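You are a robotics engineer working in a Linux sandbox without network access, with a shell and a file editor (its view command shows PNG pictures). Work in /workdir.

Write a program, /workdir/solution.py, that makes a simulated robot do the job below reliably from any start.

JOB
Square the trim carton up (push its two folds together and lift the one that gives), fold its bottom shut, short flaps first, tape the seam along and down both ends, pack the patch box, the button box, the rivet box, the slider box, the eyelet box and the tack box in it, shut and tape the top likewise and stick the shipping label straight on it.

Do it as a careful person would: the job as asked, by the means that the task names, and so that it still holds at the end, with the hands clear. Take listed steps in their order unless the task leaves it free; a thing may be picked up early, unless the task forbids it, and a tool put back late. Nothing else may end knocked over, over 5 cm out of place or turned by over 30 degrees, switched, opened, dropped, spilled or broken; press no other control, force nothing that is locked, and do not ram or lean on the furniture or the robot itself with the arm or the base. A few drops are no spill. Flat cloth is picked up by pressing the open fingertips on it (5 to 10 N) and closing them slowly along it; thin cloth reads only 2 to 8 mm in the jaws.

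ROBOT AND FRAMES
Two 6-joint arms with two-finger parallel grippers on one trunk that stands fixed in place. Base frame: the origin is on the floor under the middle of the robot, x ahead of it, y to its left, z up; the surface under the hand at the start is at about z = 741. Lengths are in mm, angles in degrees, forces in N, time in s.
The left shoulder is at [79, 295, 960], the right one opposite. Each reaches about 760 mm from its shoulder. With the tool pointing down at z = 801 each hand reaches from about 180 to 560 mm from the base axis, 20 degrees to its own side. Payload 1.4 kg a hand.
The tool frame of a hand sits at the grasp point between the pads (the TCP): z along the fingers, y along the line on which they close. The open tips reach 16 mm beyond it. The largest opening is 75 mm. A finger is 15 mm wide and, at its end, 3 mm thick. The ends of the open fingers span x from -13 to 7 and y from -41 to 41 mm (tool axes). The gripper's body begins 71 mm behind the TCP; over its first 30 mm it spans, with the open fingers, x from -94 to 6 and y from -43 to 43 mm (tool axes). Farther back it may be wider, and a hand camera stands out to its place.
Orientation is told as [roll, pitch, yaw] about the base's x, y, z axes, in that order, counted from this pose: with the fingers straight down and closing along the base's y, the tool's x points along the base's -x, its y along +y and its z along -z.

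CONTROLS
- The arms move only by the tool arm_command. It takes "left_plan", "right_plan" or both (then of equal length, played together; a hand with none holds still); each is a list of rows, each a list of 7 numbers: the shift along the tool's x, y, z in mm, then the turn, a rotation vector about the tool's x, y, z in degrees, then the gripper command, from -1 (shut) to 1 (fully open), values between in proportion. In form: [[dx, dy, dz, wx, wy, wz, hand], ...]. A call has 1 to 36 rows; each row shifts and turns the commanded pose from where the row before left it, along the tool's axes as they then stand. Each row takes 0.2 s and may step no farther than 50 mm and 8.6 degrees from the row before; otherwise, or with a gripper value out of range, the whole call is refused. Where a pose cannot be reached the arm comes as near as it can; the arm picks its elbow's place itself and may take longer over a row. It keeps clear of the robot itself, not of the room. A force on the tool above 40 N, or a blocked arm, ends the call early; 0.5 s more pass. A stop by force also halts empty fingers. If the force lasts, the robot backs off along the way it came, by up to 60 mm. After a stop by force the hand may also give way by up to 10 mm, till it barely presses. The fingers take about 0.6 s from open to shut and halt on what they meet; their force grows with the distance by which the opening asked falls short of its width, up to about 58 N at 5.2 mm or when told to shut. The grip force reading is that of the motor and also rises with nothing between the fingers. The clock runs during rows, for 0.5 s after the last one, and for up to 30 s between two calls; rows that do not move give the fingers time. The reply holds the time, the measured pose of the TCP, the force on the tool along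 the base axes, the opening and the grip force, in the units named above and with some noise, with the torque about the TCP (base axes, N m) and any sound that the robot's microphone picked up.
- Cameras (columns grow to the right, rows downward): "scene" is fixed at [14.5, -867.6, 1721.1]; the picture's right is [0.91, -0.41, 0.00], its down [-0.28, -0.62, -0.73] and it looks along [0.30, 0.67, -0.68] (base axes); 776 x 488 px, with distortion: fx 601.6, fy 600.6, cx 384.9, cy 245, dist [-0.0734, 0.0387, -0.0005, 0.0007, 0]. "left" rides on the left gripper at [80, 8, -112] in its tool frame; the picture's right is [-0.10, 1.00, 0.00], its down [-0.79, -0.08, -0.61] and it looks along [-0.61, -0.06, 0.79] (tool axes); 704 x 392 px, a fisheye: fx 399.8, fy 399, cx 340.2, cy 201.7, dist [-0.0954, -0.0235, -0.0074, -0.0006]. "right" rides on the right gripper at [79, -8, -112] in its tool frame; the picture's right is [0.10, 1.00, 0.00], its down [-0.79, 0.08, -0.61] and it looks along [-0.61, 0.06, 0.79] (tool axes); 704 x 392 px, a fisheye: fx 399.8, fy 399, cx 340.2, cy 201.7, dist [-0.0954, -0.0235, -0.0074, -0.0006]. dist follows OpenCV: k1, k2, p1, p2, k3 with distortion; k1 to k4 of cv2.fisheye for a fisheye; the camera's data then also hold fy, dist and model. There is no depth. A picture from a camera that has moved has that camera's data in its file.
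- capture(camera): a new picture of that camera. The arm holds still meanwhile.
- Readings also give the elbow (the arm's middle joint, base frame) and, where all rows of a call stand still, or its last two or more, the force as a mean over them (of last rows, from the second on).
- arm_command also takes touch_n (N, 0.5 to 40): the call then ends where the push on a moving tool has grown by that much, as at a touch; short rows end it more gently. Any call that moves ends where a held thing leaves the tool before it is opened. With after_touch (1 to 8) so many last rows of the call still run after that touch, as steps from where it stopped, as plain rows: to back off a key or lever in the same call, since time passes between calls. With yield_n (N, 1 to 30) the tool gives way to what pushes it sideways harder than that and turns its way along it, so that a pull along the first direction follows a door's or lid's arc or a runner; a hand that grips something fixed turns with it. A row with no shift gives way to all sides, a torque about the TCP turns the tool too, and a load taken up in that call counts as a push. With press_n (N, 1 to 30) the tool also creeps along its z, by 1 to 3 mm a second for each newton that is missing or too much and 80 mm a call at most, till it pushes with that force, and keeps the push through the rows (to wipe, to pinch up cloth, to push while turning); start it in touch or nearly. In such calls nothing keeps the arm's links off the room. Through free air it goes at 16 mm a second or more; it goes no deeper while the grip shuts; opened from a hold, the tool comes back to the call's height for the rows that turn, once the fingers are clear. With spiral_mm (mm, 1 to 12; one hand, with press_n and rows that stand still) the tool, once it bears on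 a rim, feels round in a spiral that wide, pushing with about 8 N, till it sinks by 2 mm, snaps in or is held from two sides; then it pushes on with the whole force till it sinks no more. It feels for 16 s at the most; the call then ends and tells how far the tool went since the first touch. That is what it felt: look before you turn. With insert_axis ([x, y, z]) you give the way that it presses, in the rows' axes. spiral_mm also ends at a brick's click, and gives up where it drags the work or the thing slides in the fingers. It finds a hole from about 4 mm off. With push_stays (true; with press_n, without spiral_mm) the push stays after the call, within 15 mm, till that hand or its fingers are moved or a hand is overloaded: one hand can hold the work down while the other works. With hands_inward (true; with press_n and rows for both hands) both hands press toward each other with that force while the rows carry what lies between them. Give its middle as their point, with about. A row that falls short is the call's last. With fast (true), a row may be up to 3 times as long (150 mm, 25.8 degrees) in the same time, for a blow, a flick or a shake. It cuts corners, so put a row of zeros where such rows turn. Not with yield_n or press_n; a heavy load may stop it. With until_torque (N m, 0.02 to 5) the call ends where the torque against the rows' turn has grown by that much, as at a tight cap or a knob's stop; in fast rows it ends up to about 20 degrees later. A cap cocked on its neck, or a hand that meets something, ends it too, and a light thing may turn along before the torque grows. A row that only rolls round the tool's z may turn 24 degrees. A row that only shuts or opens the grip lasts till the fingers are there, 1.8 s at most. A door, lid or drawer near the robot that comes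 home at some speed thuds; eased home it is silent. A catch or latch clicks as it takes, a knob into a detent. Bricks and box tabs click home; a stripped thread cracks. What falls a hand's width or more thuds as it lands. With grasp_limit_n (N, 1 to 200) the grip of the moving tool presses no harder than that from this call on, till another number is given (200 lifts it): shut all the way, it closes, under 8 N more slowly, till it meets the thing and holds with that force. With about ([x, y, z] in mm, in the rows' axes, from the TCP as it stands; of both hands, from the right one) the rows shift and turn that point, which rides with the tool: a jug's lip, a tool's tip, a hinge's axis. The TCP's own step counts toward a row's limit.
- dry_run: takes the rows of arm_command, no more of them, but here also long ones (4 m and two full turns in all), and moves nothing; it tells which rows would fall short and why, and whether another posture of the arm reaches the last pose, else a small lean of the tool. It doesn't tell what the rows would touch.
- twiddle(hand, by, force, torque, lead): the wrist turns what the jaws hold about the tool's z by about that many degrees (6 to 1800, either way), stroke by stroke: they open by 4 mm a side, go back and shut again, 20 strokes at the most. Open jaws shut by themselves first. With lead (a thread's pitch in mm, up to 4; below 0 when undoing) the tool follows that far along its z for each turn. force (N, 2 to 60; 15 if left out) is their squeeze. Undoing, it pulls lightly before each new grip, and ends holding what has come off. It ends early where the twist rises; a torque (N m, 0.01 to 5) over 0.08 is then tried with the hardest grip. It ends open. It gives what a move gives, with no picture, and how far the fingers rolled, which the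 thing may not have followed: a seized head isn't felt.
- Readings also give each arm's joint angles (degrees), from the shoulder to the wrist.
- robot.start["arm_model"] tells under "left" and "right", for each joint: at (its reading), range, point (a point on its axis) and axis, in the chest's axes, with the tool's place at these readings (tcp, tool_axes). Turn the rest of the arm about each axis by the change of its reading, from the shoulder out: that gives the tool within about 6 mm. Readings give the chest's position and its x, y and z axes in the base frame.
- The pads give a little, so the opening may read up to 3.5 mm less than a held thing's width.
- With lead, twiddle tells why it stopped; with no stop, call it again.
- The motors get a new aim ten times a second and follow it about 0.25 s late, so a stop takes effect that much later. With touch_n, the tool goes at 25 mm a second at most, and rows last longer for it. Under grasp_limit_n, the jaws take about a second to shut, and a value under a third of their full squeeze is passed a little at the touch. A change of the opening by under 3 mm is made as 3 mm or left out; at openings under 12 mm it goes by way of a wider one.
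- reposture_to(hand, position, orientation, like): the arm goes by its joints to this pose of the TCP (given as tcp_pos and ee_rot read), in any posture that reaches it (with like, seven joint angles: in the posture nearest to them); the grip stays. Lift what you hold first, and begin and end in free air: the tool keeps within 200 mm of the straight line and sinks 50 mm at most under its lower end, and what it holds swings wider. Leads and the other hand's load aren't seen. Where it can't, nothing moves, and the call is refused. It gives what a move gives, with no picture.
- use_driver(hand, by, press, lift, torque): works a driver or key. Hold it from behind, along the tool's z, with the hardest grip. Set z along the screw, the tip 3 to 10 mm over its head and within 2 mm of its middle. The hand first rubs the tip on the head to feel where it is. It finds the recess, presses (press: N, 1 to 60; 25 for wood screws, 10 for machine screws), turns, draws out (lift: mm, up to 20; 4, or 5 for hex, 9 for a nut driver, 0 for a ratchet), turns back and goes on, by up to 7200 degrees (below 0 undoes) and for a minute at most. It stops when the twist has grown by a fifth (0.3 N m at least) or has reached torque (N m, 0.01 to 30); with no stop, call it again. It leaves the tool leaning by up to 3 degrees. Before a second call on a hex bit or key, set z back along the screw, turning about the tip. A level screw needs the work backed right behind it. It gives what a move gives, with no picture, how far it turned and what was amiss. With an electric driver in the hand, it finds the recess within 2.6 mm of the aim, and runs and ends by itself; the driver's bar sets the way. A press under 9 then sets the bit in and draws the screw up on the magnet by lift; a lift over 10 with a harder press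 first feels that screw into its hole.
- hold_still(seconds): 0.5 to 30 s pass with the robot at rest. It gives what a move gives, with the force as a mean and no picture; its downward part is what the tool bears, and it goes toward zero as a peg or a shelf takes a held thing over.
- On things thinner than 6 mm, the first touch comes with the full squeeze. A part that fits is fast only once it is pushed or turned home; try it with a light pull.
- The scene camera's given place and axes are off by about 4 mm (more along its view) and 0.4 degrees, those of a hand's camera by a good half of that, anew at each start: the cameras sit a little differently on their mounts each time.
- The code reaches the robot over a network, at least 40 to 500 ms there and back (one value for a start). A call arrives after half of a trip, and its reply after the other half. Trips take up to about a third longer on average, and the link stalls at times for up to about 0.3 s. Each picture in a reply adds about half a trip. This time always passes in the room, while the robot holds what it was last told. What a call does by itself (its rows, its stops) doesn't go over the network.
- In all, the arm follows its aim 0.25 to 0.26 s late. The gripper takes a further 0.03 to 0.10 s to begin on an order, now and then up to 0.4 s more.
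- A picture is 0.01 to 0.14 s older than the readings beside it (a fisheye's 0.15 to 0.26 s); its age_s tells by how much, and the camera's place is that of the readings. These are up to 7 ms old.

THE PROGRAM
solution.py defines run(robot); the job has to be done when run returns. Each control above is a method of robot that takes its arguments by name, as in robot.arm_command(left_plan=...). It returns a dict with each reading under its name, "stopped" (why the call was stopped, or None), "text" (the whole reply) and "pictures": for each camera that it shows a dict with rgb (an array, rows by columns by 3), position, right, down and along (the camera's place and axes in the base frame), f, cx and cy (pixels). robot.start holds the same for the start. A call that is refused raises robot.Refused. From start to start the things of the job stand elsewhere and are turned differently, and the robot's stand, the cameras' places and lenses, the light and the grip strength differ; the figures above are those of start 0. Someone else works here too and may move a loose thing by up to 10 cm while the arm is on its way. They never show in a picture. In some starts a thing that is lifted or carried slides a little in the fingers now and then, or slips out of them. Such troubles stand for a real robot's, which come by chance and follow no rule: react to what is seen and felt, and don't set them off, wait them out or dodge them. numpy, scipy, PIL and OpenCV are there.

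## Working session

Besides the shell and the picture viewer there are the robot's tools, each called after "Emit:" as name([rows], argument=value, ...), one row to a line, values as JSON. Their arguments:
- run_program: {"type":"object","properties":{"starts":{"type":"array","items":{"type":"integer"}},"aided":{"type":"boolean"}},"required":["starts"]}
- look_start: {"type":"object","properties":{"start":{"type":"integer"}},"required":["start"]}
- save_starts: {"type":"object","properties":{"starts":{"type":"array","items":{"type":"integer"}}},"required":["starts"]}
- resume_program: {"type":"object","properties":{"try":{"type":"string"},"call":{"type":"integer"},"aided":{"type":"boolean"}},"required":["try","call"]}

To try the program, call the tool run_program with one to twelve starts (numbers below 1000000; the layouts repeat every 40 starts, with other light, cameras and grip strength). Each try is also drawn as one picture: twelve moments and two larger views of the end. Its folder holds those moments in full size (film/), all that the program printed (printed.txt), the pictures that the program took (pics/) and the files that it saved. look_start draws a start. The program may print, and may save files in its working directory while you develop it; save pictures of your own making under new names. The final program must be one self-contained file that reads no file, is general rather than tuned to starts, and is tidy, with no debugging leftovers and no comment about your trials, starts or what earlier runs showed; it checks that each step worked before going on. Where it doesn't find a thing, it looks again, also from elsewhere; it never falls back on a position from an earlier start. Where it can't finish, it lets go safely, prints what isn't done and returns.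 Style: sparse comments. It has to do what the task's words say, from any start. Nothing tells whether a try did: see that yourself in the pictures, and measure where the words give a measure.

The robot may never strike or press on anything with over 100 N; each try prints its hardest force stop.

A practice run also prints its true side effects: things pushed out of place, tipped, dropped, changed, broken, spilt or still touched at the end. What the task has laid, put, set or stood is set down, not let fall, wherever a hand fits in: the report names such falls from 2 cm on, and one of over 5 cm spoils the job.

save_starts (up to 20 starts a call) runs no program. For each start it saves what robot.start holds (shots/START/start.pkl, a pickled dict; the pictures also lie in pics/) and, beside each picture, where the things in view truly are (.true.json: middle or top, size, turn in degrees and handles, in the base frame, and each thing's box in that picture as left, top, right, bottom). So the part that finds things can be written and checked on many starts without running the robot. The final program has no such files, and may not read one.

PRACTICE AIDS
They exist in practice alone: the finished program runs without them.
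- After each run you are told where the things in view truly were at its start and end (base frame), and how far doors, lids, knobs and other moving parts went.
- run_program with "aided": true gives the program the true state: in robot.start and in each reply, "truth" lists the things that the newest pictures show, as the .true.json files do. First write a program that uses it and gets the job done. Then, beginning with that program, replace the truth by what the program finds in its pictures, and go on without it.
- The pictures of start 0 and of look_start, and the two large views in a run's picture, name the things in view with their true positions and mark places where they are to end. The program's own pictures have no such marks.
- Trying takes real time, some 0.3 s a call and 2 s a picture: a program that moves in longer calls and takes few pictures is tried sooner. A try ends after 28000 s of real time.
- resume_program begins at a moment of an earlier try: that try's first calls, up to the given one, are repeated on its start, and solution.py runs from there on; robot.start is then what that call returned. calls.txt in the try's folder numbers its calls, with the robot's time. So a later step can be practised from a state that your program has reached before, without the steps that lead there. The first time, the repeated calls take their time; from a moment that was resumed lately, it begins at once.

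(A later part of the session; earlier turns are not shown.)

```bash
cd /workdir && cat src/f_job.py
```

```text
# ---------------------------------------------------------------- the job

# Joint angles, left and right, that show the table from many sides and tell the arms' errors apart.
LOOKS = (((2, -1, 94, 75, 90, 2), (46, 2, 116, 31, 116, 22)), ((6, 29, 59, 77, 79, -35), (39, 29, 78, 53, 109, 11)),
         ((5, 40, 67, 75, 84, -85), (48, 1, 121, 12, 109, -11)), ((-14, 17, 134, -49, 57, -55), (6, 14, 129, 17, 25, 79)),
         ((-15, 16, 112, 63, 37, -49), (8, 35, 83, 46, 52, -64)), ((46, 32, 86, 61, 132, 66), (-16, 29, 123, -42, 33, 80)),
         ((33, 2, 128, 11, 111, 47), (-15, 14, 119, 6, 56, -57)), ((45, 13, 104, 2, 133, -23), (1, 12, 85, 64, 103, 31)),
         ((41, 11, 109, 46, 127, -95), (-34, 8, 84, 75, 89, -3)), ((34, -11, 96, 71, 83, -16), (34, -11, 96, 71, 83, -16)))
SEARCH = ((-13, -12, 108, 74, 101, 26), (-19, 28, 70, 80, 91, 95), (5, -4, 95, 78, 90, 0), (-17, 12, 75, 75, 81, -71),
          (-17, 4, 82, 67, 115, -100), (20, 12, 85, 73, 112, -62), (34, -11, 96, 71, 83, -16))
WATCH, ASIDE = (V(*LOOKS[-1][0]), V(15, -25, 80, 78, 95, -50)), V(-25, -5, 92, 70, 90, 0)
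GUN = "tape gun"

# Angle, radius, lean, jaw gap, torque and slope of the push, as the fingertips follow a flap.
# A finger only grips while it lies within some 40 degrees of the card, hence the small leans at first.
BRACE = (0, -8, 33, 75)
SHORT_FOLD = ((0, 62, 30, 75, 60, 75), (15, 62, 22, 75, 220, 60), (28, 61, 11, 75, 300, 47), (40, 60, 2, 75, 330, 37), (58, 58, 16, 75, 360, 22),
              (75, 58, 26, 75, 380, 10), (90, 60, 30, 75, 400, 0), (105, 60, 28, 73, 420, 0), (120, 60, 26, 62, 440, 0),
              (135, 60, 24, 50, 400, 0), (146, 60, 20, 40, 260, 0), (158, 60, 12, 28, 140, 0))
LONG_FOLD = ((0, 66, 32, 75, 80, 75), (10, 66, 28, 75, 240, 70), (20, 66, 20, 75, 360, 62), (30, 66, 20, 75, 430, 54), (42, 64, 25, 75, 470, 44),
             (53, 62, 28, 75, 480, 34), (64, 61, 30, 75, 480, 24), (76, 60, 31, 75, 480, 14), (90, 60, 30, 75, 520, 2))

# Across the seam and height of each box's inner lower edge, and its roll while it is set down.
# Two stacks in the middle leave the short flaps room to be bent in.
SLOTS = dict(zip(BOXES, ((-12, 0, 14), (7, 0, 4), (-15, 36, 8), (9, 34, 4), (-16, 66, 5), (10, 64, 4))))


def intrusion(spot):
    """How far a spot lies inside the area that the work on the carton takes."""
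    return max(0, np.interp(spot[0], (520, 660), (300, 190)) - spot[1])


class Job:
    def __init__(self, robot):
        self.arms = Arms(robot)
        self.carton = self.table = self.label = self.gun = self.gun_home = self.gun_held = None
        self.boxes, self.taken_at = {}, {}
        self.handled, self.loose = None, ()
        self.lost_over_carton = self.taped = self.tape_tried = self.label_tried = False

    # ------------------------------------------------------------ looking

    def survey(self):
        arms, views = self.arms, []
        arms.room.update(unknown=[block((500, 0, 760), (350, 700, 75))], leaflet=[block((760, 0, 860), (140, 400, 140))])
        for left, right in LOOKS:
            arms.travel(left=V(*left), right=V(*right), grip=OPEN, still=2, margin=20)
            views += [arms.picture(s) for s in SIDES]
        arms.correct(fit_errors(arms.nominal, views))
        arms.gain = {s: white_balance([view for view in views if view.side == s]) for s in SIDES}
        for view in views:
            view.gain, (view.p, view.R) = arms.gain[view.side], camera_pose(arms.nominal[view.side], view, arms.error[view.side])
        note("survey", keep=("survey", views))
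        self.table = Table(views)
        arms.room["leaflet"] = [find_leaflet(views) or arms.room["leaflet"][0]]
        self.label = self.look_for("label", partial(find_label, table=self.table), "right", views)
        arms.room["feeder"] = feeder_blocks(self.label)
        self.look_for_gun(views)
        for name in BOXES:
            self.look_for_box(name, views)
        self.expect(self.look_for("carton", find_flat_carton, "right", views))
        del arms.room["unknown"]
        note("found", self, check=views)

    def look_for(self, name, find, first, views=()):
        """Finds a thing in some pictures, or else in more that one hand and then the other takes of the table."""
        views = list(views)
        found = views and find(views)
        for s in (first, OTHER[first]):
            if not found:
                self.park(OTHER[s])
                for joints in SEARCH:
                    self.arms.travel(grip=OPEN, still=2, **{s: V(*joints)})
                    views.append(self.arms.picture(s))
                note("search %s" % name, keep=("search", views, name))
                found = find(views)
        if not found:
            raise Failed("the %s is not to be seen" % name)
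        return found

    def expect(self, carton):
        self.carton = carton
        self.arms.room["carton"] = carton.panels()

    def watch(self, looks=1):
        """Looks at the carton from above and takes over where and how it stands."""
        views, fit = [], (0, None)
        for k, joints in enumerate(WATCH, 1):
            if fit[0] < 0.19:
                self.arms.travel(grip=OPEN, still=2, left=joints, right=joints)
                views += [self.arms.picture(s) for s in SIDES]
                fit = fit_carton(views, self.carton, self.loose) if k >= looks else fit
        if fit[0] < 0.19:
            fit = max(fit, fit_carton(views, self.carton, self.loose, wide=True), key=lambda fit: fit[0])
        evident, carton = fit
        note("watch", keep=("carton", views, self.carton, self.loose), found=carton)
        if evident < 0.1:
            raise Failed("the carton is not to be seen")
        self.expect(carton)
        return carton

    def park(self, s):
        if np.abs(self.arms.aim(s) - PARK).max() > 5:
            self.arms.travel(**{s: PARK})

    def put_back(self, s):
        """Sets what a hand holds down where it was taken."""
        arms = self.arms
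        for away in (V(15, 0, 70), V(45, 0, 30), V(-30, 0, 40)):
            with suppress(Failed):
                arms.go(step=15, **{s: (arms.pose(s)[0] + away, arms.pose(s)[1])})
            with suppress(Failed):
                arms.travel(speed=0.7, **{s: raised(self.taken_at[s], 45)})
                arms.release(s)
                arms.go(step=12, **{s: raised(self.taken_at[s], 2)})
            if arms.holds[s] is None:
                return
        raise Failed("a held thing cannot be set down")

    def let_go(self):
        """Puts back what the hands hold, opens them and draws back those that are down among the things."""
        arms = self.arms
        if self.carton:
            self.expect(self.carton)
        for s in sorted(SIDES, key=lambda s: arms.holds[s] is not None):
            if arms.holds[s] is not None:
                self.put_back(s)
            arms.release(s)
            if arms.clearance({side: arms.aim(side) for side in SIDES}, [s]) < 15 or arms.point(s, TIP)[2] < TABLE + 90:
                arms.go(rows=3, **{s: (*arms.pose(s), max(arms.grip[s], opening(arms.width(s) + 15)))})
                arms.go(step=15, **{s: arms.first_in_reach(s, back(arms.pose(s), 55), raised(arms.pose(s), 55), arms.pose(s))})

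    def recover(self):
        """After a mishap: frees the hands, and looks again at the carton and at what was being handled."""
        if self.handled in BOXES and self.carton.end[2] > 0.5:
            self.lost_over_carton |= distance([V(*self.arms.pose("left")[0][:2], TABLE + 50)], [self.carton.body()]) < 10
        self.let_go()
        if "unknown" in self.arms.room:
            return
        self.watch(2 if self.loose else 1)
        if self.handled == GUN:
            self.look_for_gun()
        elif self.handled:
            self.look_for_box(self.handled)
        self.handled = None

    # ------------------------------------------------------------ squaring and moving the carton

    def squaring_room(self, carton):
        outline = np.array([carton.centre + carton.seam * u + carton.end * v for u in range(-208, 209, 52) for v in (-135, 0, 135)])
        with self.arms.supposing(OPEN, "carton", "table"):
            near = [b for name in ("feeder", "gun", "leaflet", "boxes") for b in self.arms.room[name]]
            return min(distance(outline, near), *(self.arms.ease(s, Squaring(carton).key_poses(s)) for s in SIDES))

    def centre_flat_carton(self):
        """Sees to it that the flat carton lies where both hands get at its folds; tells whether it does."""
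        places = [(x, y) for x in range(400, 294, -15) for y in range(-140, -34, 15) if x == 400 or x - 70 > self.table.near]
        goal = max((self.carton.rested(place, lying(yaw)) for place in places for yaw in (0, 5, -5)),
                   key=lambda c: min(self.squaring_room(c), 22) - abs(c.yaw) / 2 - abs(c.centre[0] - 400) / 20 - abs(c.centre[1] + 100) / 30)
        for drags in range(4):
            carton, room = self.carton, self.squaring_room(self.carton)
            note("flat carton from %s %.0f room %.0f to %s %.0f room %.0f" % (I(carton.centre), carton.yaw, room, I(goal.centre), goal.yaw, self.squaring_room(goal)))
            if abs(carton.yaw) < 10 and carton.centre[0] < 425 and room > min(14, self.squaring_room(goal) - 3) - 3 * drags:
                return True
            self.drag(goal)
        return False

    def drag(self, goal):
        """Drags the flat carton under two fingertips."""
        arms, carton = self.arms, self.carton
        lag = {s: np.zeros(3) for s in SIDES}

        def slant(s, near):
            """The room, and the best pitches at the start and at the goal, of a fingertip that is set near toward the robot."""
            rooms, pitches = zip(*(max((min(15, arms.ease(s, [Squaring(at).on_top(s, near, pitch, h)[0] for h in (0, 55)])) - abs(pitch) / 20, pitch)
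                                       for pitch in (0, -12, -24, 12, 24)) for at in (carton, goal)))
            return min(rooms), (near, pitches)

        def pressing(at, f, force, h=8):
            aims = {s: Squaring(at).on_top(s, near, np.interp(f, (0, 1), pitches), h) for s, (near, pitches) in how.items()}
            return {s: arms.bend(s, pose, lag[s] - EZ * force, tip) for s, (pose, tip) in aims.items()}

        with arms.supposing(SHUT, "carton", "table"):
            how = {s: best(slant(s, near) for near in (0, 35, -20, -35)) for s in SIDES}
        arms.travel(grip=SHUT, **pressing(carton, 0, 0, 55))
        arms.room["carton"] = []
        arms.go(step=12, **pressing(carton, 0, 8))
        for f in (0.15, 0.35, 0.55, 0.75, 0.9, 1, 1):
            at = carton.rested(carton.centre + (goal.centre - carton.centre) * f, lying(carton.yaw + (goal.yaw - carton.yaw) * f * f))
            arms.go(step=12, **pressing(at, f * f, 8))
            felt = {s: 0.25 * lag[s] + 0.75 * arms.force(s, TIP) * V(1, 1, 0) for s in SIDES}
            pinch = at.seam * (at.seam @ (felt["left"] - felt["right"])) / 2
            lag.update({s: np.clip(felt[s] - pinch * SIGN[s], -7, 7) for s in SIDES})
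            note("drag %.1f lag %s %s" % (f, *lag.values()), self)
        lag.update({s: np.zeros(3) for s in SIDES})
        arms.go(step=12, **pressing(goal, 1, 0, 55))
        self.expect(goal)
        self.watch()

    def squeeze(self, plan, left, right, push, down=(4, 0), step=8):
        """Both hands push toward each other; returns the height of the right fingertip."""
        arms = self.arms
        arms.go(step=step, **{s: arms.bend(s, pose, plan.right * SIGN[s] * push - EZ * weight, point)
                              for s, (pose, point), weight in zip(SIDES, (left, right), down)})
        note("both %d" % push, self, plan.pivot, plan.right)
        return arms.point("right", right[1])[2]

    def lead(self, plan, angle, right):
        torque = min(700, 100 + 20 * (angle - self.carton.shear))
        push = torque * (LONG + SHORT * cos(angle)) / (2 * LONG * SHORT * sin(angle))
        self.squeeze(plan, plan.left_fold(), right, push, (6, torque / (2 * LONG)))
        plan.butt(self.arms.point("left", TIP))

    def open_up(self):
        """Squeezes the folds of the flat carton till it gives, and leads the right one up and over."""
        arms, plan = self.arms, Squaring(self.carton)
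        arms.travel(left=plan.left_fold(14, 45)[0], right=plan.right_fold(20, 45)[0], grip=SHUT, margin=20)
        arms.room["carton"] = []
        self.squeeze(plan, plan.left_fold(12), plan.right_fold(20), 0, (3, 2), 15)
        plan.butt(arms.point("left", TIP))
        self.squeeze(plan, plan.left_fold(), plan.right_fold(0), 5, (5, 1))
        lifted = self.squeeze(plan, plan.left_fold(), plan.right_fold(0, 34), 8)
        for push in range(12, 33, 4):
            if self.squeeze(plan, plan.left_fold(), plan.right_fold(0, 34), push, step=5) > lifted + 9:
                break
        for row in plan.ARC:
            self.lead(plan, row[0], plan.arc(*row))
        arms.go(left=[plan.left_fold()[0], plan.left_fold(15, 5)[0], plan.left_fold(40, 40)[0]], step=12,
                right=[plan.arc(90, -16, -17)[0], plan.arc(60, 0, -5, 10)[0], plan.arc(55, 0, -5, 50)[0]])
        self.expect(Carton(self.carton.centre, self.carton.R, 55).rested(plan.pivot - plan.right * (LONG - SHORT * cos(55)), self.carton.R))

    def overbend(self):
        """Bends the half-open carton past square, so that it springs back to square."""
        arms, shear, plan = self.arms, self.carton.shear, Squaring(self.carton)
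        arms.travel(left=plan.left_fold(14, 45)[0], right=plan.astride(shear, off=22, up=25)[0], grip={"left": SHUT, "right": OPEN}, margin=20)
        arms.room["carton"] = []
        self.squeeze(plan, plan.left_fold(12), plan.astride(shear, off=18), 0, (3, 0), 15)
        plan.butt(arms.point("left", TIP))
        for angle in [*np.arange(shear, 95, 14), 100, 108]:
            self.lead(plan, angle, plan.astride(angle))

        def press(angle, push, down, off=0, up=0):
            pose, point = plan.astride(angle, plan.PRESSER, off, up)
            return arms.bend("right", pose, -plan.right * push - EZ * down, point)

        arms.go(left=[plan.left_fold(45, 25)[0], plan.left_fold(120, 70)[0]], right=press(110, 2, 6), step=20)
        arms.go(right=[press(angle, 2.5, 10) for angle in (112, 123, 135)], step=8)
        note("over", self, plan.pivot, plan.right)
        arms.go(right=arms.cmd["right"], rows=12)
        arms.go(right=[press(122, 0, 3), press(105, 0, 0, 5, 4), press(90, 0, 0, 15, 15), press(80, 0, 0, 25, 65)], step=12)
        self.expect(Carton(self.carton.centre, self.carton.R, 87).rested(plan.pivot - plan.right * LONG, self.carton.R))

    def square_up(self):
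        for _ in range(6):
            if self.carton.shear > 78:
                return
            if self.carton.shear > 30:
                self.overbend()
            elif self.centre_flat_carton():
                self.open_up()
            self.watch()
        raise Failed("the carton does not stay square")

    def clamp(self, axis, place, R):
        """The least room that a carry leaves with the best grips of both hands, and that carry."""
        clamp = Clamp(self.carton, axis, place, R)
        with self.arms.supposing(SHUT, "carton"):
            rooms, clamp.how = zip(*(self.arms.easiest(s, clamp.options(s), 18 if self.carton.R[2, 1] < -0.5 and self.carton.flaps.max() < 45 else 99) for s in SIDES))
        note("clamp %s %s" % (np.round(rooms), clamp.how))
        return min(rooms), clamp

    def carry(self, clamp):
        arms = self.arms

        def poses(stages):
            hands = {s: [(clamp.hand(s, carton, *how, off), force) for carton, off, force in stages] for s, how in zip(SIDES, clamp.how)}
            return {s: [arms.bend(s, pose, (EZ * 0.055 - out) * force, tip) for (pose, out, tip), force in hands[s]] for s in SIDES}

        arms.travel(grip=SHUT, **{s: way[0] for s, way in poses([(clamp.start, 35, 0)]).items()})
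        arms.room["carton"] = []
        arms.go(step=10, **poses([(clamp.start, 0, 0), (clamp.start, 0, 10)]))
        for way in (clamp.way[:5], clamp.way[5:]):
            arms.go(step=14, **poses([(carton, 0, 10) for carton in way]))
            note("carry", self, clamp=clamp)
        arms.go(step=12, **poses([(clamp.way[-1], 0, 0), (clamp.way[-1], 35, 0)]))
        self.expect(self.carton.rested(clamp.way[-1].centre, clamp.way[-1].R))
        self.watch()

    def bring(self, place, R, within=20, askew=6):
        """Carries the carton to a place between both hands; at a steep slant they take it by its long walls."""
        for _ in range(4):
            if self.carton.near(place, R, within, askew):
                return
            if self.carton.yaw < 44:
                room, clamp = self.clamp(0, place, R)
            else:
                room, clamp = self.clamp(1, place, R) if R[1, 0] < cos(30) else self.clamp(1, (420, -25), upright(37))
            if room < -4:
                break
            self.carry(clamp)
        raise Failed("the hands cannot carry the carton from where it is")

    def stand_on_its_top(self):
        if self.carton.end[2] < 0.5:
            self.bring((430, -15), lying(0))
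        self.bring((380, -10), upright(0), 30, 10)

    def turn_over(self):
        """Two quarter turns away from the robot."""
        self.loose = ()
        if self.carton.end[2] > 0.5:
            self.bring((435, 0), upright(0))
        if self.carton.end[2] > -0.5:
            self.bring((415, 0), turn(EY, 90) @ upright(0))
        self.bring((380, 15), turn(EY, 180) @ upright(0), 30, 10)
        self.expect(self.carton.other_end())

    def slide(self, place, yaw):
        """Slides the open carton by a long flap; tells whether the hand gets at it."""
        arms, carton = self.arms, self.carton
        way = [carton.rested(carton.centre[:2] * (1 - f) + V(*place) * f, upright(carton.yaw * (1 - f) + yaw * f)) for f in np.linspace(0, 1, 9)]
        with arms.supposing(opening(45), "carton"):
            if abs(carton.flaps[2]) > 12 or arms.ease("left", [back(nip(carton), 75), *map(nip, way)]) < 2:
                return False
        arms.travel(left=back(nip(carton), 75), right=ASIDE, grip=opening(45))
        arms.go(left=nip(carton), step=20)
        arms.jaws("left", SHUT, grasp_limit_n=200)
        arms.room["carton"] = []
        arms.go(left=[nip(c) for c in way[1:]], step=15)
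        arms.reach("left", nip(way[-1]), 2, tolerance=4)
        arms.jaws("left", opening(45))
        arms.go(left=back(arms.cmd["left"], 80))
        self.expect(way[-1])
        self.watch()
        return True

    def settle(self, place, yaw, within, askew):
        """Sees to it that the standing carton is at a place."""
        for _ in range(3):
            if self.carton.near(place, upright(yaw), within, askew) or not self.slide(place, yaw):
                break
        self.bring(place, upright(yaw), within, askew)

    # ------------------------------------------------------------ folding

    def fold(self, flaps, tilts, plan, away):
        """Each hand in turn folds a flap, pushing as much harder as it lags, while the other braces the wall across."""
        arms, carton = self.arms, self.carton
        flaps, tilts = dict(zip(SIDES, flaps)), dict(zip(SIDES, tilts))

        def touch(s, row, off=0):
            return fingertip_on_flap(carton, flaps[s], *row[:4], np.interp(row[0], (45, 90), tilts[s]), off)

        rows, forces = {"left": BRACE, "right": plan[0]}, dict.fromkeys(SIDES, np.zeros(3))
        arms.travel(grip=OPEN, **{s: touch(s, rows[s], 28)[0] for s in SIDES})
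        note("at the flaps", self)
        arms.room["carton"] = []
        for other, s in OTHER.items():
            out, extra = carton.hinge(flaps[s])[1], V(0.5, 0)
            if rows[s] == BRACE:
                arms.go(step=15, **{s: [touch(s, row, 12)[0] for row in (BRACE, plan[0])]})
            for rows[s] in plan:
                angle, radius, _, _, torque, slope = rows[s]
                into_and_along = np.array([-out * cos(angle - less) - EZ * sin(angle - less) for less in (4, 94)])
                forces[s] = (-out * sin(slope) - EZ * cos(slope)) * torque / (radius * sin(angle + slope)) + extra @ into_and_along
                forces[other] = forces[other] * EZ - out * (forces[s] @ out) * (angle < 100)
                aims = {hand: touch(hand, rows[hand]) for hand in SIDES}
                arms.go(step=9, **{hand: arms.bend(hand, pose, forces[hand], tip) for hand, (pose, tip) in aims.items()})
                extra = np.clip(extra + 0.75 * into_and_along @ (arms.force(s, aims[s][1]) - forces[s]), (0, -1.5), (13 - torque / radius, 2.5))
                note("fold %d extra %.1f %.1f" % (angle, *extra) + "".join(" %s in %d up %d" % (h[0], *((arms.point(h, t) - p[0] - p[1] @ t) @ V(-carton.hinge(flaps[h])[1], EZ).T)) for h, (p, t) in aims.items()), self)
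        arms.go(rows=10, **arms.cmd)
        arms.go(step=12, **{s: [touch(s, row)[0] for row in away] for s in SIDES})

    def fold_short_flaps(self):
        self.settle((385, 10), -3, 40, 16)
        self.loose, self.taped, self.tape_tried = (1, 3), False, False
        self.fold((1, 3), ((28, 14), (28, 14)), SHORT_FOLD, ((120, 60, 26, 70), (90, 61, 30, 75), (60, 64, 38, 75), (30, 120, 50, 75)))
        self.carton.flaps[[1, 3]] = 95
        self.expect(self.carton)
        if self.watch(2).flaps[[1, 3]].min() < 83:
            raise Failed("a short flap springs back")

    def taping_place(self):
        """At this slant both arms have room, and the gun passes the label's feeder."""
        return (423, max(-56, footprint(self.arms.room["feeder"])[:, 1].max() + 155)), 52

    def fold_long_flaps(self):
        self.loose = (0, 2)
        self.settle(*self.taping_place(), 14, 3.5)
        self.fold((0, 2), ((42, 39), (12, 3)), LONG_FOLD, ((70, 64, 35, 75), (45, 68, 42, 75), (25, 125, 42, 75)))
        self.carton.flaps[[0, 2]] = 50
        self.expect(self.carton)
        if self.watch(2).flaps[[0, 2]].min() < 40:
            raise Failed("a long flap springs back")
```

```bash
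cd /workdir && cat src/g_tape.py src/i_label.py; cat devlib.py
```

```text
    # ------------------------------------------------------------ the tape gun

    def look_for_gun(self, views=()):
        self.gun = self.look_for(GUN, partial(find_gun, table=self.table), "right", views)
        self.arms.room["gun"] = gun_blocks(*self.gun)

    def see_gun(self, guess):
        view = self.arms.picture("right")
        gun = fit_gun(view, guess)
        note("gun", keep=("gun", [view], guess), found=gun)
        if gun is None:
            raise Failed("the tape gun is not where it was")
        self.gun, self.arms.room["gun"] = gun, gun_blocks(*gun)

    def gun_room(self, flip, *guns):
        with self.arms.supposing(opening(60), "gun", "table"):
            return min(self.arms.ease("right", approach(gun_grip(gun, flip), 90, 40)) for gun in guns)

    def take_gun(self, flip, height=40):
        arms, self.handled = self.arms, GUN
        note("gun room %.0f" % self.gun_room(flip, self.gun))
        if self.gun_room(flip, self.gun) < -8:
            raise Failed("the hand does not get at the tape gun")
        arms.travel(right=back(gun_grip(self.gun, flip), 90), grip=opening(60), still=2)
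        self.see_gun(self.gun)
        gun, pose = self.gun, gun_grip(self.gun, flip)
        arms.reach("right", back(pose, 35), 2, 20)
        self.see_gun(gun)
        if abs((self.gun[0] - gun[0]) @ gun[1][:, 1]) > 8 or norm(self.gun[0] - gun[0]) > 20:
            raise Failed("the tape gun has been moved")
        arms.room["gun"] = []
        arms.reach("right", pose, 2)
        if not 18 < arms.jaws("right", SHUT, grasp_limit_n=200) < 25:
            raise Failed("the tape gun is not in the fingers")
        self.gun, self.gun_home, self.gun_held, self.taken_at["right"] = gun, self.gun_home or gun, in_hand(pose, *gun), pose
        arms.holds["right"], arms.load["right"] = arms.width("right"), gun_spheres(self.gun_held)
        arms.weight["right"] = 4.4, self.gun_held[0] + self.gun_held[1] @ V(45, 15, 0)
        arms.go(right=[raised(pose, 12), raised(pose, 25), self.above(pose, height)], step=25)

    def above(self, pose, height):
        return self.arms.first_in_reach("right", *(raised(pose, by) for by in range(height, 39, -20)))

    def put_gun(self, gun, height=40):
        arms = self.arms
        pose = holding(self.gun_held, *gun)
        arms.travel(right=self.above(pose, height), speed=0.7)
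        arms.go(right=[raised(pose, by) for by in (40, 25, 12, 3)], step=25)
        arms.release("right")
        arms.go(right=pose, rows=4)
        arms.jaws("right", opening(60))
        arms.go(right=[back(pose, 90)] * 3)
        self.see_gun(gun)
        self.handled = None

    def regrip_spot(self):
        feeder, aside = self.arms.room["feeder"], self.taping_place()[0][1]
        spots = itertools.product(range(270, 411, 20), range(-680, -419, 20), range(15, 76, 10))
        for x, y, yaw in sorted(spots, key=lambda spot: abs(spot[0] - 330) + abs(spot[1] + 470 - aside) / 2 + abs(spot[2] - 45)):
            gun = V(x, y, GUN_HEIGHT) + rz(yaw) @ EX * 35, rz(yaw)
            blocks = gun_blocks(*gun)
            if (self.table.holds(footprint(blocks[1:]), -8) and footprint(blocks)[:, 1].max() < aside - 225
                    and apart(blocks, feeder) > 22 and min(self.gun_room(flip, gun) for flip in (1, -1)) > 8):
                return gun
        raise Failed("there is no room to regrip the tape gun")

    def move_gun(self, goal, within):
        for _ in range(3):
            if self.gun_home and norm(self.gun[0] - goal[0]) < within and self.gun[1][:, 0] @ goal[1][:, 0] > cos(10):
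                return
            self.take_gun(max((1, -1), key=lambda flip: min(self.gun_room(flip, self.gun, goal), 8)))
            self.put_gun(goal)
        raise Failed("the tape gun does not stay where it is put")

    def ready_gun(self):
        """Lays the gun down turned, so that it can be taken in the grip for taping."""
        self.move_gun(self.regrip_spot(), 20)

    def return_gun(self):
        self.move_gun(self.gun_home, 24)

    def hold_flaps(self, plan):
        arms = self.arms
        arms.travel(left=plan.astride(50, 72, 85), grip=opening(72))
        self.carton.flaps[[0, 2]] = 90
        arms.room["carton"] = []
        arms.go(left=[plan.astride(50, gap, up, 0, force) for up, gap, force in ((50, 72, 2), (35, 62, 12), (18, 52, 15), (0, 48, 17))], step=10)
        self.expect(self.carton)

    def run_tape(self, plan):
        """Up the far end, along the seam and down the near end, where tilting the gun back cuts the tape."""
        arms = self.arms
        arms.travel(right=plan.gun(-140, 35, -3), speed=0.7, still=2)
        note("over the seam", self, roller=plan.roller, cams=SIDES)
        arms.go(right=[plan.gun(-175, 25, -3), plan.gun(-175, -43, -3)], step=15)
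        plan.roll((-155, -49, -3), (-138, -49, -3, 2), (-136, -49, -3, 5), level=True)
        plan.roll((-136, -39, -3, 5, 1), (-136, -27, -3, 5, 1), (-136, -12, -2, 5, 1), (-136, -6, -1, 1.5, 1), (-135, 10, 1, 1, 0))
        for along, up in ((-122, 13), (-115, 17), (-108, 21), (-101, 25)):
            plan.roll((along, up, 3, 1, -2))
            if plan.along() > 11 - LONG:
                break
        plan.roll((along + 12, 12, 4, 1, -7), (-80, 12, 6, 1, -8), (-48, 12, 7, 1, -10))
        arms.go(left=[plan.astride(60, 48, 12), plan.astride(50, 0, 20, 52), plan.beside(0, 12), plan.beside(16)], step=12)
        plan.roll((-10, 12, 9, 1, -8), (30, 12, 15, 1, -7), (65, 12, 24, 1, -7), (92, 12, 33, 1, -6), (108, 12, 40, 0, -5), (124, 10, 47, 0, -2))
        plan.roll((136, -4, 51), (136, -22, 52), (134, -22, 52, -2), (134, -24, 52, -5, -1), level=True)
        plan.roll((134, -35, 51, -6, -2), (134, -46, 47, -6, -2))
        plan.cut = False
        for lean in range(42, 17, -4):
            if plan.cut:
                break
            plan.roll((134, -46, lean, -4, -1))
        plan.roll((134, -46, lean), (155, -46, lean), (170, -36, lean))
        arms.go(left=plan.beside(0, 60))
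        arms.travel(left=ASIDE)
        arms.go(right=[plan.gun(*row) for row in ((170, 0, 25), (160, 70, 25), (160, 120, 15))], step=15)

    def end_is_taped(self, s):
        """Looks at the end wall on a hand's side."""
        arms, carton = self.arms, self.carton
        out = carton.seam * SIGN[s]
        at = carton.top() + out * LONG - EZ * 45
        for far, up, aside, spin in itertools.product((140, 100, 60), (115, 175), (0, 60, -60, 120), (0, 40, -40, 80, -80, 120, -120)):
            q = arms.gaze(s, at + out * far + EZ * up + carton.across * aside, at, spin)
            if q is not None and arms.kin[s].margin(q) > 5 and arms.clearance({OTHER[s]: arms.aim(OTHER[s]), s: q}, [s]) > 25:
                arms.travel(still=2, **{s: q})
                view = arms.picture(s)
                note("end", keep=("end", [view], carton, SIGN[s]))
                arms.travel(**{s: WATCH[0]})
                note("bare %s" % bare_end(view, carton, out))
                return not bare_end(view, carton, out)
        return True

    def tape(self):
        if not self.taped:
            if self.gun_room(-1, self.gun) < 4:
                self.ready_gun()
            if self.carton.flaps[[0, 2]].min() < 40:
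                self.fold_long_flaps()
            self.settle(*self.taping_place(), *((13, 2.5) if self.tape_tried else (22, 4)))
            rest = self.gun
            self.take_gun(-1, 160)
            plan, self.tape_tried = Taping(self.arms, self.carton, self.gun_held), True
            self.hold_flaps(plan)
            self.run_tape(plan)
            self.taped = True
            self.put_gun(rest, 160)
        self.taped = self.watch().flaps[[0, 2]].min() >= 80 and all(map(self.end_is_taped, SIDES))
        if not self.taped:
            raise Failed("the tape does not hold along the seam and down both ends")
        self.carton.flaps[[0, 2]], self.loose = 90, ()
    # ------------------------------------------------------------ the label

    def take_label(self):
        """Peels the label off the feeder; returns how far the fingers are turned from its short side."""
        arms = self.arms

        def way(side):
            return [label_grip(self.label, side, 25, off, up) for off, up in ((45, 10), (25, 0), (0, 0), (6, 14), (30, 50))]

        arms.room["feeder"] = feeder_blocks(self.label)[:1]
        arms.jaws("right", opening(28))
        side = arms.easiest("right", [(side, way(side)) for side in (0, 10, 20, -10, -20, 30, -30)], 14)[1]
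        if side is None:
            raise Failed("the label is out of reach")
        arms.travel(right=way(side)[0], still=2)
        view = arms.picture("right")
        label = fit_label(view, self.label, feeder=True)
        note("label", keep=("label", [view], self.label), found=label)
        if label is None:
            arms.room["feeder"] = feeder_blocks(self.label)
            self.label = self.look_for("label", partial(find_label, table=self.table), "right")
            raise Failed("the label is not where it was")
        self.label = label
        arms.reach("right", way(side)[1], 3)
        arms.reach("right", way(side)[2], 2)
        for grip in (opening(16), opening(10), opening(4)):
            arms.jaws("right", grip)
        arms.jaws("right", SHUT, grasp_limit_n=200)
        arms.go(right=way(side)[3:], step=6)
        return side

    def label_spot(self):
        """Across a long flap, clear of its edge."""
        carton = self.carton
        return carton.top() + carton.across * 40, np.column_stack([-carton.seam, -carton.across, EZ])

    def fingertip(self, label, u, v, up, force=0):
        """The command that puts the shut left hand over a point of the label."""
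        at = (label[0] + label[1] @ V(u, v, 0) - self.carton.top()) @ self.carton.R
        pose, tip = fingertips_astride(self.carton, at[0], 0, up, -at[1])
        return self.arms.bend("left", pose, -EZ * force, tip)

    def see_label(self):
        spot = self.label_spot()
        self.arms.travel(left=back(self.fingertip(spot, -9, 0, 0), 75), grip=SHUT, still=2)
        view = self.arms.picture("left")
        label = fit_label(view, spot)
        note("label", keep=("label", [view], spot), found=label)
        return label

    def lay_label(self):
        """The right hand lays the label on the carton, and slips out from under it while the left holds it down."""
        self.bring((420, 0), upright(-15))
        arms, spot = self.arms, self.label_spot()
        if self.label_tried and self.see_label():
            return
        side, self.label_tried = self.take_label(), True
        arms.travel(right=label_grip(spot, side, 35, -6, 50))
        arms.reach("right", label_grip(spot, side, 35, -6, 28), 3)
        arms.go(right=[label_grip(spot, side, 35, -5, 14), arms.bend("right", label_grip(spot, side, 35, -2, 3), -EZ * 3, TIP)], step=4)
        finger = partial(self.fingertip, self.see_label() or spot, -9, 0)
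        arms.reach("left", finger(14), 2)
        arms.go(left=[finger(0, 7)] * 3, step=4)
        arms.go(right=(*label_grip(spot, side, 35, -2, 6), opening(6)), rows=4)
        arms.go(right=[label_grip(spot, side, 35, off, up) for off, up in ((12, 7), (30, 10))], step=4)
        arms.go(right=label_grip(spot, side, 35, 60, 60), left=finger(14), step=12)
        arms.go(left=back(finger(0), 75))
        if not self.see_label():
            raise Failed("the label is not on the carton")

    def press_label(self):
        arms, label = self.arms, self.see_label()
        if label:
            finger = partial(self.fingertip, label)
            arms.reach("left", finger(-13, 0, 14), 2)
            for v in (0, 15, 30, -15, -30):
                arms.go(left=[finger(u, v, *how) for u in (-13, 0, 13) for how in ((12,), (0, 6), (0, 6), (12,))], step=9)
            arms.go(left=back(finger(0, 0, 12), 60))
            label = self.see_label()
        self.watch()
        if not label or abs(label[1][:, 0] @ self.carton.across) > sin(10):
            raise Failed("the label does not lie straight on the carton")


# ======== dev only
import json, pickle, base64, traceback, time as _time
np.set_printoptions(suppress=True, linewidth=200, precision=1)
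_LOG = open("log.txt", "w")
_print = print
def print(*a):
    _print(*a, file=_LOG, flush=True)
def I(v):
    return ",".join("%d" % round(x) for x in np.ravel(v))
def to_rpy(R):
    return Rot.from_matrix(R @ R_DOWN.T).as_euler("xyz", degrees=True)
KNOWN = ("taken","stopped","text","pictures","truth","time_s","chest position","chest axes")
REC = None
def freeze(job):
    a = job.arms
    d = {k: (type(v).__name__, dict(vars(v))) if type(v).__name__ in ("Carton", "Table") else ("", v) for k, v in vars(job).items() if k != "arms"}
    return base64.b64encode(pickle.dumps((d, a.error, a.weight, a.load, a.room, a.slack, a.holds, a.gain))).decode()
def thaw(job, text):
    a = job.arms; fixed = {k: a.room[k] for k in ("fixed", "table")}
    d, a.error, a.weight, a.load, a.room, a.slack, a.holds, a.gain = pickle.loads(base64.b64decode(text)); a.room.update(fixed)
    for k, (cls, v) in d.items():
        if cls: o = object.__new__(globals()[cls]); o.__dict__.update(v); v = o
        setattr(job, k, v)
class Rec:
    def __init__(self, r):
        global REC; REC = self
        self._r, self.n, self.job = r, RESUME["n"] if RESUME else 0, None
        self.start, self.Refused = r.start, r.Refused
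        self.mock = hasattr(type(r), "mock"); self.heard = []
        self.f = open("state.txt", "w"); self.cur = {t["name"]: t for t in r.start.get("truth", [])}; self.truth = dict(self.cur)
        if RESUME: self.start.update({k: v for k, v in RESUME["last"].items() if k not in r.start})
        self.start.setdefault("arm_model", MODEL); self.start.setdefault("chest position", [0, 0, 960])
    def write(self, out={}, stopped=(), step=None):
        a = self.job.arms
        cmd = {s: [a.sent[s][0].tolist(), a.sent[s][1].tolist()] for s in SIDES}
        for s in stopped: cmd[s] = [out[s + "_tcp_pos"], rpy(*out[s + "_ee_rot"]).tolist()]
        last = {k: v for k, v in {**a.last, **out}.items() if k.startswith(SIDES) or k == "time_s"}
        if not self.mock: self.f.write(json.dumps({"n": self.n, "step": step, "cmd": cmd, "grip": a.grip, "last": last, "job": freeze(self.job)}) + "\n"); self.f.flush()
    def __getattr__(self, name):
        def call(**kw):
            out = getattr(self._r, name)(**kw); self.n += 1
            if name == "capture": self.cur = {t["name"]: t for t in out.get("truth", [])}; self.truth.update(self.cur)
            if out.get("stopped"): print("  STOP #%d" % self.n, out["stopped"][:150])
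            for k in out:
                if "out of reach" in k: print("  SHORT #%d" % self.n, k[:5], str(out[k])[:200])
                if k not in KNOWN and not k.startswith("stop") and not k.startswith(SIDES) and not str(out[k]).replace("rip", "").strip(", ") == "": print("  KEY #%d" % self.n, k, str(out[k])[:200])
            self.write(out, [s for s in SIDES if out.get("stopped") and s + "_plan" in kw])
            return out
        return call
def mkjob(robot):
    r = Rec(robot); job = r.job = Job(r); a = job.arms
    if r.mock: robot.a, robot.rec = a, r
    if RESUME:
        a.sent = {s: (np.array(v[0]), np.array(v[1])) for s, v in RESUME["cmd"].items()}; a.grip = RESUME["grip"]
        thaw(job, RESUME["job"])
        a.correct(a.error)
    return job
def play(job, first, last=99):
    for k, (what, step) in enumerate(steps(job)):
        if first <= k <= last:
            t = _time.time()
            try: trouble = carry_out(job, step)
            except Exception as e:
                if REC.mock: raise
                print("CRASH #%d" % REC.n, repr(e), where(e)); return False
            if trouble:
                print("FAILED #%d %s: %s" % (REC.n, what, trouble)); return False
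            REC.write(step=k)
            print("== %d %s: call %d, t=%.0f (real %.0f)" % (k, what, REC.n, job.arms.last["time_s"], _time.time() - t))
    return True
def where(e):
    return ">".join("%s:%d" % (f.name, f.lineno) for f in traceback.extract_tb(e.__traceback__)[1:])
_picture = Arms.picture
def picture(self, camera):
    cam = _picture(self, camera); cam.truth, cam.n = dict(REC.cur), REC.n; return cam
Arms.picture = picture
def dump(kind, views, *args):
    if REC.mock: return
    vs = [{**vars(v), "rgb": cv2.imencode(".png", v.rgb)[1]} for v in views]
    args = [("Carton", vars(x)) if isinstance(x, Carton) else x for x in args]
    pickle.dump((kind, [{k: x for k, x in v.items() if k in ("rgb","p","R","f","c","k","fish","h","w","side","joints","mount","robot","truth","n","gain")} for v in vs], args), open("see_%03d_%s.pkl" % (REC.n, kind), "wb"))
def seen(views):
    return {n: t for v in views for n, t in v.truth.items()}
def against(text, found, T):
    if not found: return " NONE"
    if isinstance(found, (bool, np.bool_)): return " in the carton"
    if isinstance(found, Carton):
        K = true_carton(T, found) if T else None
        return " " + show(found) + (" e %s %.1f sh %.0f fl %s" % (I(found.centre - K.centre), found.yaw - K.yaw, found.shear - K.shear, I((found.flaps - K.flaps)[:4])) if K else "")
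    out = " %s %.0f" % (I(found[0]), heading(found[1][:, 0])) + (" h%d" % (2 * found[2][2]) if len(found) > 2 else "")
    name = "red tape gun" if text.startswith("gun") else "shipping label" if text.startswith("label") else " ".join(text.split()[:2])
    t = T.get(name)
    if t:
        c = V(*t["handles"][0]) + rz(t["yaw"]) @ EX * 65 if "gun" in name else V(*t["centre"])
        out += " e %s %.1f tilt %s" % (I((found[0] - c) @ found[1]), wrap(heading(found[1][:, 0]) - t["yaw"] - 90 * ("label" in name), 180), t.get("tilt"))
    return out
SUPPORT = []
def note(text, job=None, *frame, roller=None, cams=(), clamp=None, keep=None, found=0, check=None, error=None):
    if not text: return
    if text.startswith("   support"): SUPPORT.append(text.split()[-1]); return
    if error:
        if REC.mock: raise error
        text += " %s %s" % (error, where(error))
    if keep: dump(*keep)
    if not isinstance(found, int) or found is True: text += against(text, found, seen(keep[1]) if keep else REC.truth if "found" in text else REC.cur)
    if check:
        T = seen(check); text += " table %d %d %d" % (job.table.near, job.table.left, job.table.right)
        for n, f in [("carton", job.carton), ("gun", job.gun), ("label", job.label), *job.boxes.items()]: text += "\n     " + n + against(n, f, T)
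    elif job and not REC.mock:
        a = job.arms; C = job.carton
        if frame:
            pivot, right = frame
            for s in SIDES: pt = TIP if s == "left" or a.grip[s] < 0 else Squaring.PUSHER; P = a.point(s, pt) - pivot; F = a.force(s, pt); text += " | %s u%d h%d F %d,%d" % (s[0], P @ right, P[2], F @ right, F[2])
        if clamp:
            for s in SIDES: text += " | %s %s F %s" % (s[0], I(a.point(s, TIP)), I(a.force(s, TIP)))
        if roller is not None:
            text += " at %s F %s w %.1f" % (I((a.point("right", roller) - C.top()) @ C.R), I(a.force("right", roller) @ C.R), a.width("right")); G = a.pose("right")[1] @ job.gun_held[1]; text += " lean %.0f" % np.degrees(np.arctan2(-G[:, 0] @ C.seam, -G[2, 0]))
        if SPY:
            for c in cams: dump("note", [a.picture(c)], text, C, job.gun_held)
            a.picture("scene")
        K = (SPY or text == "packed") and REC.cur and true_carton(REC.cur, C)
        if K:
            text += "  >" + show(K)
            if text.startswith("packed"): text += "".join("\n     %s %s %s" % (n, I((V(*t["centre"]) - K.centre) @ K.R), t["tilt"]) for n, t in REC.cur.items() if n in BOXES and norm((V(*t["centre"]) - K.centre)[:2]) < 120)
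    if SUPPORT: text += " sup " + " ".join(SUPPORT); SUPPORT.clear()
    print("#%d" % REC.n, text)
SPY = False
def true_carton(T, like):
    """The true carton, labelled as near as possible to the carton 'like'."""
    names = ("front", "left", "back", "right")
    g = [v["now"] if "back" not in k else 180 - v["now"] for k, v in T.items() if k.endswith("wall") and k.startswith("trim")]
    g = g[0] if g else 90
    d = V(-cos(g), sin(g), 0) * 86.5
    L = {"front": -d, "back": d, "left": V(-121.5, 0, 0), "right": V(121.5, 0, 0)}
    d = V(cos(g), sin(g), 0) * 86.5; L["front"], L["back"] = -d, d
    A, B, W = [], [], []
    for n, t in T.items():
        k = n.split()
        if n == "trim carton": A.append(L["front"]); B.append(t["centre"])
        elif n.startswith("trim carton") and k[-1] == "wall": A.append(L[k[2]]); B.append(t["centre"])
        elif n.startswith("trim carton") and k[-1] == "flap":
            A.append(L[k[2]] + EZ * (50.5 if k[2] in ("front", "back") else 47) * (1 if k[3] == "top" else -1)); B.append(t["pivot"])
    if len(A) < 3: return None
    A, B = np.array(A, float), np.array(B, float)
    best = None
    for sx in (1, -1):
        A2 = A * V(sx, 1, 1)
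        r, e = Rot.align_vectors(B - B.mean(0), A2 - A2.mean(0))
        if best is None or e < best[0] - 1 or (sx == HAND and e < best[0] + 1): best = (e, r.as_matrix(), A2, sx)
    e, R, A2, sx = best
    c = B.mean(0) - R @ A2.mean(0)
    S = max((np.diag(s) for s in ((1, 1, 1), (-1, -1, 1), (1, -1, -1), (-1, 1, -1))), key=lambda S: np.trace(like.R.T @ R @ S))
    g = g if sx == 1 else 180 - g
    out = Carton(c, R @ S, g if S[2, 2] > 0 else 180 - g, like.flaps)
    for i, o in enumerate((-EY, EX, EY, -EX)):
        o = S @ o
        nm = "front" if o[1] < -.5 else "back" if o[1] > .5 else "right" if o[0] * sx > 0 else "left"
        for k, top in ((i, S[2, 2] > 0), (i + 4, S[2, 2] < 0)):
            t = T.get("trim carton %s %s flap" % (nm, "top" if top else "bottom"))
            if t: out.flaps[k] = t["now"]
    out.err = e
    return out
HAND = 1
def show(C):
    return "C %s yaw %.0f up %s sh %.0f fl %s|%s" % (I(C.centre), C.yaw, I(C.R[2] * 100), C.shear, I(C.flaps[:4]), I(C.flaps[4:]))

def level(C):
    up = np.argmax(np.abs(C.R[2])); axis = np.cross(C.R[:, up] * np.sign(C.R[2, up]), EZ)
    R = from_rotvec(np.degrees(axis)) @ C.R
    return Carton(C.centre, R, C.shear, C.flaps)
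LAYOUT = dict(near=[223,178,273,268,223,328,223,223,178,198,223,178,223,268,178,220,220,220,173,220, 273,268,173,268,223,223,178,223,223,218], edge=[512,567,562,467,417,607,462,512,512,562,512,512,462,612,467,417,467,467,562,467, 612,517,612,512,462,612,512,467,512,417], foot=[685,660,730,680,660,770,690,690,630,640,700,585,675,745,615,665,640,680,655,655, 744,744,632,734,690,692,636,698,682,664], leaf={20:(49,-2),21:(76,-1),22:(20,10),23:(-56,-2),24:(-37,0),25:(146,2),26:(56,1),27:(-72,-6),28:(-27,-1),29:(-178,5)},
  label=[(613,-339),(567,-272),(538,-352),(643,-463),(528,-514),(582,-309),(523,-462),(516,-414),(450,-415),(571,-299),(529,-416),(449,-405),(498,-456),(558,-303),(450,-465),(540,-513),(483,-465),(671,-459),(516,-362),(580,-399),(609,-307),(588,-416),(442,-306),(540,-406),(486,-451),(547,-315),(568,-332),(522,-450),(500,-415),(643,-555)])
MODEL = {'left': {'at': [14.68, 11.43, 0.0, 97.04, 71.39, 90.0, 14.83], 'range': [[-148.0, 173.0], [-88.0, 118.0], [0.0, 0.0], [2.0, 175.0], [-88.0, 88.0], [2.0, 178.0], [-118.0, 118.0]], 'point': [[60.0, 300.0, -40.9], [79.3, 294.9, 0.0], [79.3, 294.9, 0.0], [130.0, 281.6, 258.8], [373.1, 217.9, 238.0], [411.5, 207.9, 164.1], [373.4, 217.9, 128.7]], 'axis': [[0.0, 0.0, -1.0], [0.2535, 0.9673, 0.0], [0.0, 0.0, 0.0], [0.2535, 0.9673, 0.0], [0.2535, 0.9673, 0.0], [0.9673, -0.2535, 0.0024], [-0.0023, 0.0007, 1.0]], 'slides': [False, False, False, False, False, False, False], 'tcp': [329.7, 217.7, -2.4], 'tool_axes': [[-1.0, -0.0025, -0.0023], [-0.0025, 1.0, -0.0007], [0.0023, -0.0007, -1.0]]}, 'right': {'at': [44.82, 18.21, 0.0, 88.3, 73.09, 90.15, 44.75], 'range': [[-148.0, 173.0], [-88.0, 118.0], [0.0, 0.0], [2.0, 175.0], [-88.0, 88.0], [2.0, 178.0], [-118.0, 118.0]], 'point': [[60.0, -300.0, -40.9], [74.2, -285.9, 0.0], [74.2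, -285.9, 0.0], [132.7, -227.7, 250.8], [311.4, -50.2, 238.7], [339.8, -22.0, 165.0], [312.0, -49.7, 129.4]], 'axis': [[0.0, 0.0, 1.0], [-0.7049, 0.7093, 0.0], [0.0, 0.0, 0.0], [-0.7049, 0.7093, 0.0], [-0.7049, 0.7093, 0.0], [-0.7093, -0.7049, -0.0071], [0.0069, 0.0031, -1.0]], 'slides': [False, False, False, False, False, False, False], 'tcp': [268.9, -49.3, -1.9], 'tool_axes': [[-1.0, -0.0012, -0.0069], [-0.0012, 1.0, 0.0031], [0.0069, 0.0031, -1.0]]}}
def inspect(job, top=True):
    a, C = job.arms, job.carton
    for s, way in (("left", 1), ("right", -1)):
        at = C.top() + C.seam * way * 123 - EZ * 40; best = None
        for d, h, side, spin in itertools.product((140, 100, 60), (110, 170), (0, 60, -60, 120), (0, 40, -40, 80, -80, 120, -120)):
            q = a.gaze(s, at + C.seam * way * d + EZ * h + C.across * side, at, spin)
            if q is not None and a.kin[s].margin(q) > 5 and a.clearance({OTHER[s]: a.aim(OTHER[s]), s: q}, [s]) > 15: best = q; break
        if best is not None:
            a.travel(still=2, grip=OPEN, **{s: best}); dump("inspect", [a.picture(s)], C, way); a.travel(**{s: WATCH[0]})
```

```bash
cd /workdir && N=16 ./sm.sh 094
```

```text
-- 094_start20: == 11 pack the rivet box: call 459, t=903 (real 37)
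  STOP #149 stopped in row 3 (right hand): the held thing left the tool
#265 TROUBLE the tape does not hold along the seam and down both ends tape:1903 sup 5,26,29,29
#465 TROUBLE the slider box lies otherwise than planned for pack>free>shift_one>pick>grasp:1959
#470 nudge left (array([-1. ,  0.1,  0. ]), 45, 30) from [725.9 295.1] to [681.2 300.2] room 28
#480 nudge left (array([-1. ,  0.1,  0. ]), 45, 30) from [721.1 299.3] to [676.3 303.9] room 27
#489 nudge left (array([-1. ,  0.2,  0. ]), 45, 30) from [727.8 281.1] to [683.4 288.1] room 26
#498 nudge left (array([-1. ,  0.2,  0. ]), 45, 30) from [735.7 273.7] to [691.4 281.6] room 19
#506 nudge left (array([-1. ,  0.2,  0. ]), 45, 30) from [733.2 263.1] to [689.2 272.5] room 20
  STOP #511 stopped in row 13 (left hand): the force on the tool passed its limit at 40 N 
#511 TROUBLE an arm was stopped pack>free>nudge>go>play:389
#546 TROUBLE the slider box is not to be seen recover>look_for_box>look_for:1438
#579 TROUBLE the slider box is not to be seen recover>look_for_box>look_for:1438
#612 TROUBLE the slider box is not to be seen recover>look_for_box>look_for:1438
#645 TROUBLE the slider box is not to be seen recover>look_for_box>look_for:1438
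#678 TROUBLE the slider box is not to be seen recover>look_for_box>look_for:1438
FAILED #678 pack the slider box: the slider box is not to be seen
-- 094_start21: == 9 pack the patch box: call 525, t=1012 (real 102)
#88 nudge left (array([-1. , -0.1,  0. ]), 55, 60) from [689.4 -33.7] to [644.7 -38.8] room 18
#98 nudge right (array([-1. , -0.2,  0. ]), 55, 120) from [714.4 -25.2] to [640.5 -37.8] room 20
#101 nudge right (array([-1. , -0.1,  0. ]), 55, 90) from [708.6 -38.3] to [634.3 -48.9] room 19
#110 nudge left (array([-0.6,  0.8,  0. ]), 55, 240) from [670.4 -49.5] to [645.6 -12. ] room 30
#120 TROUBLE the eyelet box is not where it was make_room>clear_work_area>free>nudge>leave_box>see_box:1935
#140 nudge left (array([-0.9,  0.4,  0. ]), 55, 30) from [686. -53.] to [645.3 -33.8] room 26
#142 nudge right (array([-1. , -0.1,  0. ]), 45, 120) from [697.1 -56.5] to [652.3 -61. ] room 22
#152 nudge right (array([-1. , -0.1,  0. ]), 45, 120) from [696.6 -60.2] to [651.8 -64.4] room 22
#161 nudge right (array([-1. , -0.1,  0. ]), 45, 120) from [698.  -60.8] to [653.2 -65.1] room 21
#172 TROUBLE the eyelet box is not where it was make_room>clear_work_area>free>shift_one>pick>grasp>see_box:1935
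  STOP #535 stopped in row 6 (left hand): the held thing left the tool
#535 TROUBLE a held thing slipped out of the fingers pack>put_in>travel>play:387
#557 TROUBLE the button box lies otherwise than planned for pack>free>shift_one>pick>grasp:1959
#680 TROUBLE the button box cannot be reached pack:2136
#798 TROUBLE the button box cannot be reached pack:2136
#918 TROUBLE the button box cannot be reached pack:2136
-- 094_start22: == 1 make room for the carton: call 113, t=207 (real 177)
#443 TROUBLE the carton does not stay square square_up:1622
#776 TROUBLE the carton does not stay square square_up:1622
#1109 TROUBLE the carton does not stay square square_up:1622
#1442 TROUBLE the carton does not stay square square_up:1622
#1775 TROUBLE the carton does not stay square square_up:1622
#2108 TROUBLE the carton does not stay square square_up:1622
#2441 TROUBLE the carton does not stay square square_up:1622
FAILED #2441 square the carton up: the carton does not stay square
-- 094_start26: == 20 press the label down: call 715, t=1581 (real 59)
  STOP #99 stopped in row 8 (right hand): the held thing left the tool
#99 TROUBLE a held thing slipped out of the fingers make_room>clear_work_area>shift_one>travel>play:387
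  KEY #614 heard rip, snap, rip
-- 094_start29: == 20 press the label down: call 835, t=1869 (real 73)
#52 TROUBLE the rivet box is not where it was make_room>clear_work_area>shift_one>pick>grasp>see_box:1935
  KEY #306 heard snap, rip
#328 TROUBLE the tape does not hold along the seam and down both ends tape:1903 sup 1,37,35,36
#787 TROUBLE a pose is out of reach lay_label>take_label>reach:415
-- 094_start41: == 20 press the label down: call 671, t=1264 (real 61)
-- 094_start43: == 20 press the label down: call 712, t=1625 (real 61)
#329 nudge left (array([-0.9,  0.4,  0. ]), 30, 90) from [701.3 223.3] to [659.2 239.3] room 22
#437 TROUBLE the eyelet box is not where it was pack>pick>grasp>see_box:1935
-- 094_start45: == 20 press the label down: call 657, t=1291 (real 67)
-- 094_start55: == 20 press the label down: call 713, t=1488 (real 66)
#67 TROUBLE the patch box is not where it was make_room>clear_work_area>shift_one>pick>grasp>see_box:1935
  KEY #611 heard rip, snap, rip
-- 094_start56: == 20 press the label down: call 764, t=1607 (real 60)
  KEY #581 heard snap, rip
  KEY #597 heard snap, rip
#619 TROUBLE the tape does not hold along the seam and down both ends tape:1903 sup 0,1,1,17
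  KEY #665 heard snap, rip, snap, rip, snap, rip, snap, rip
```

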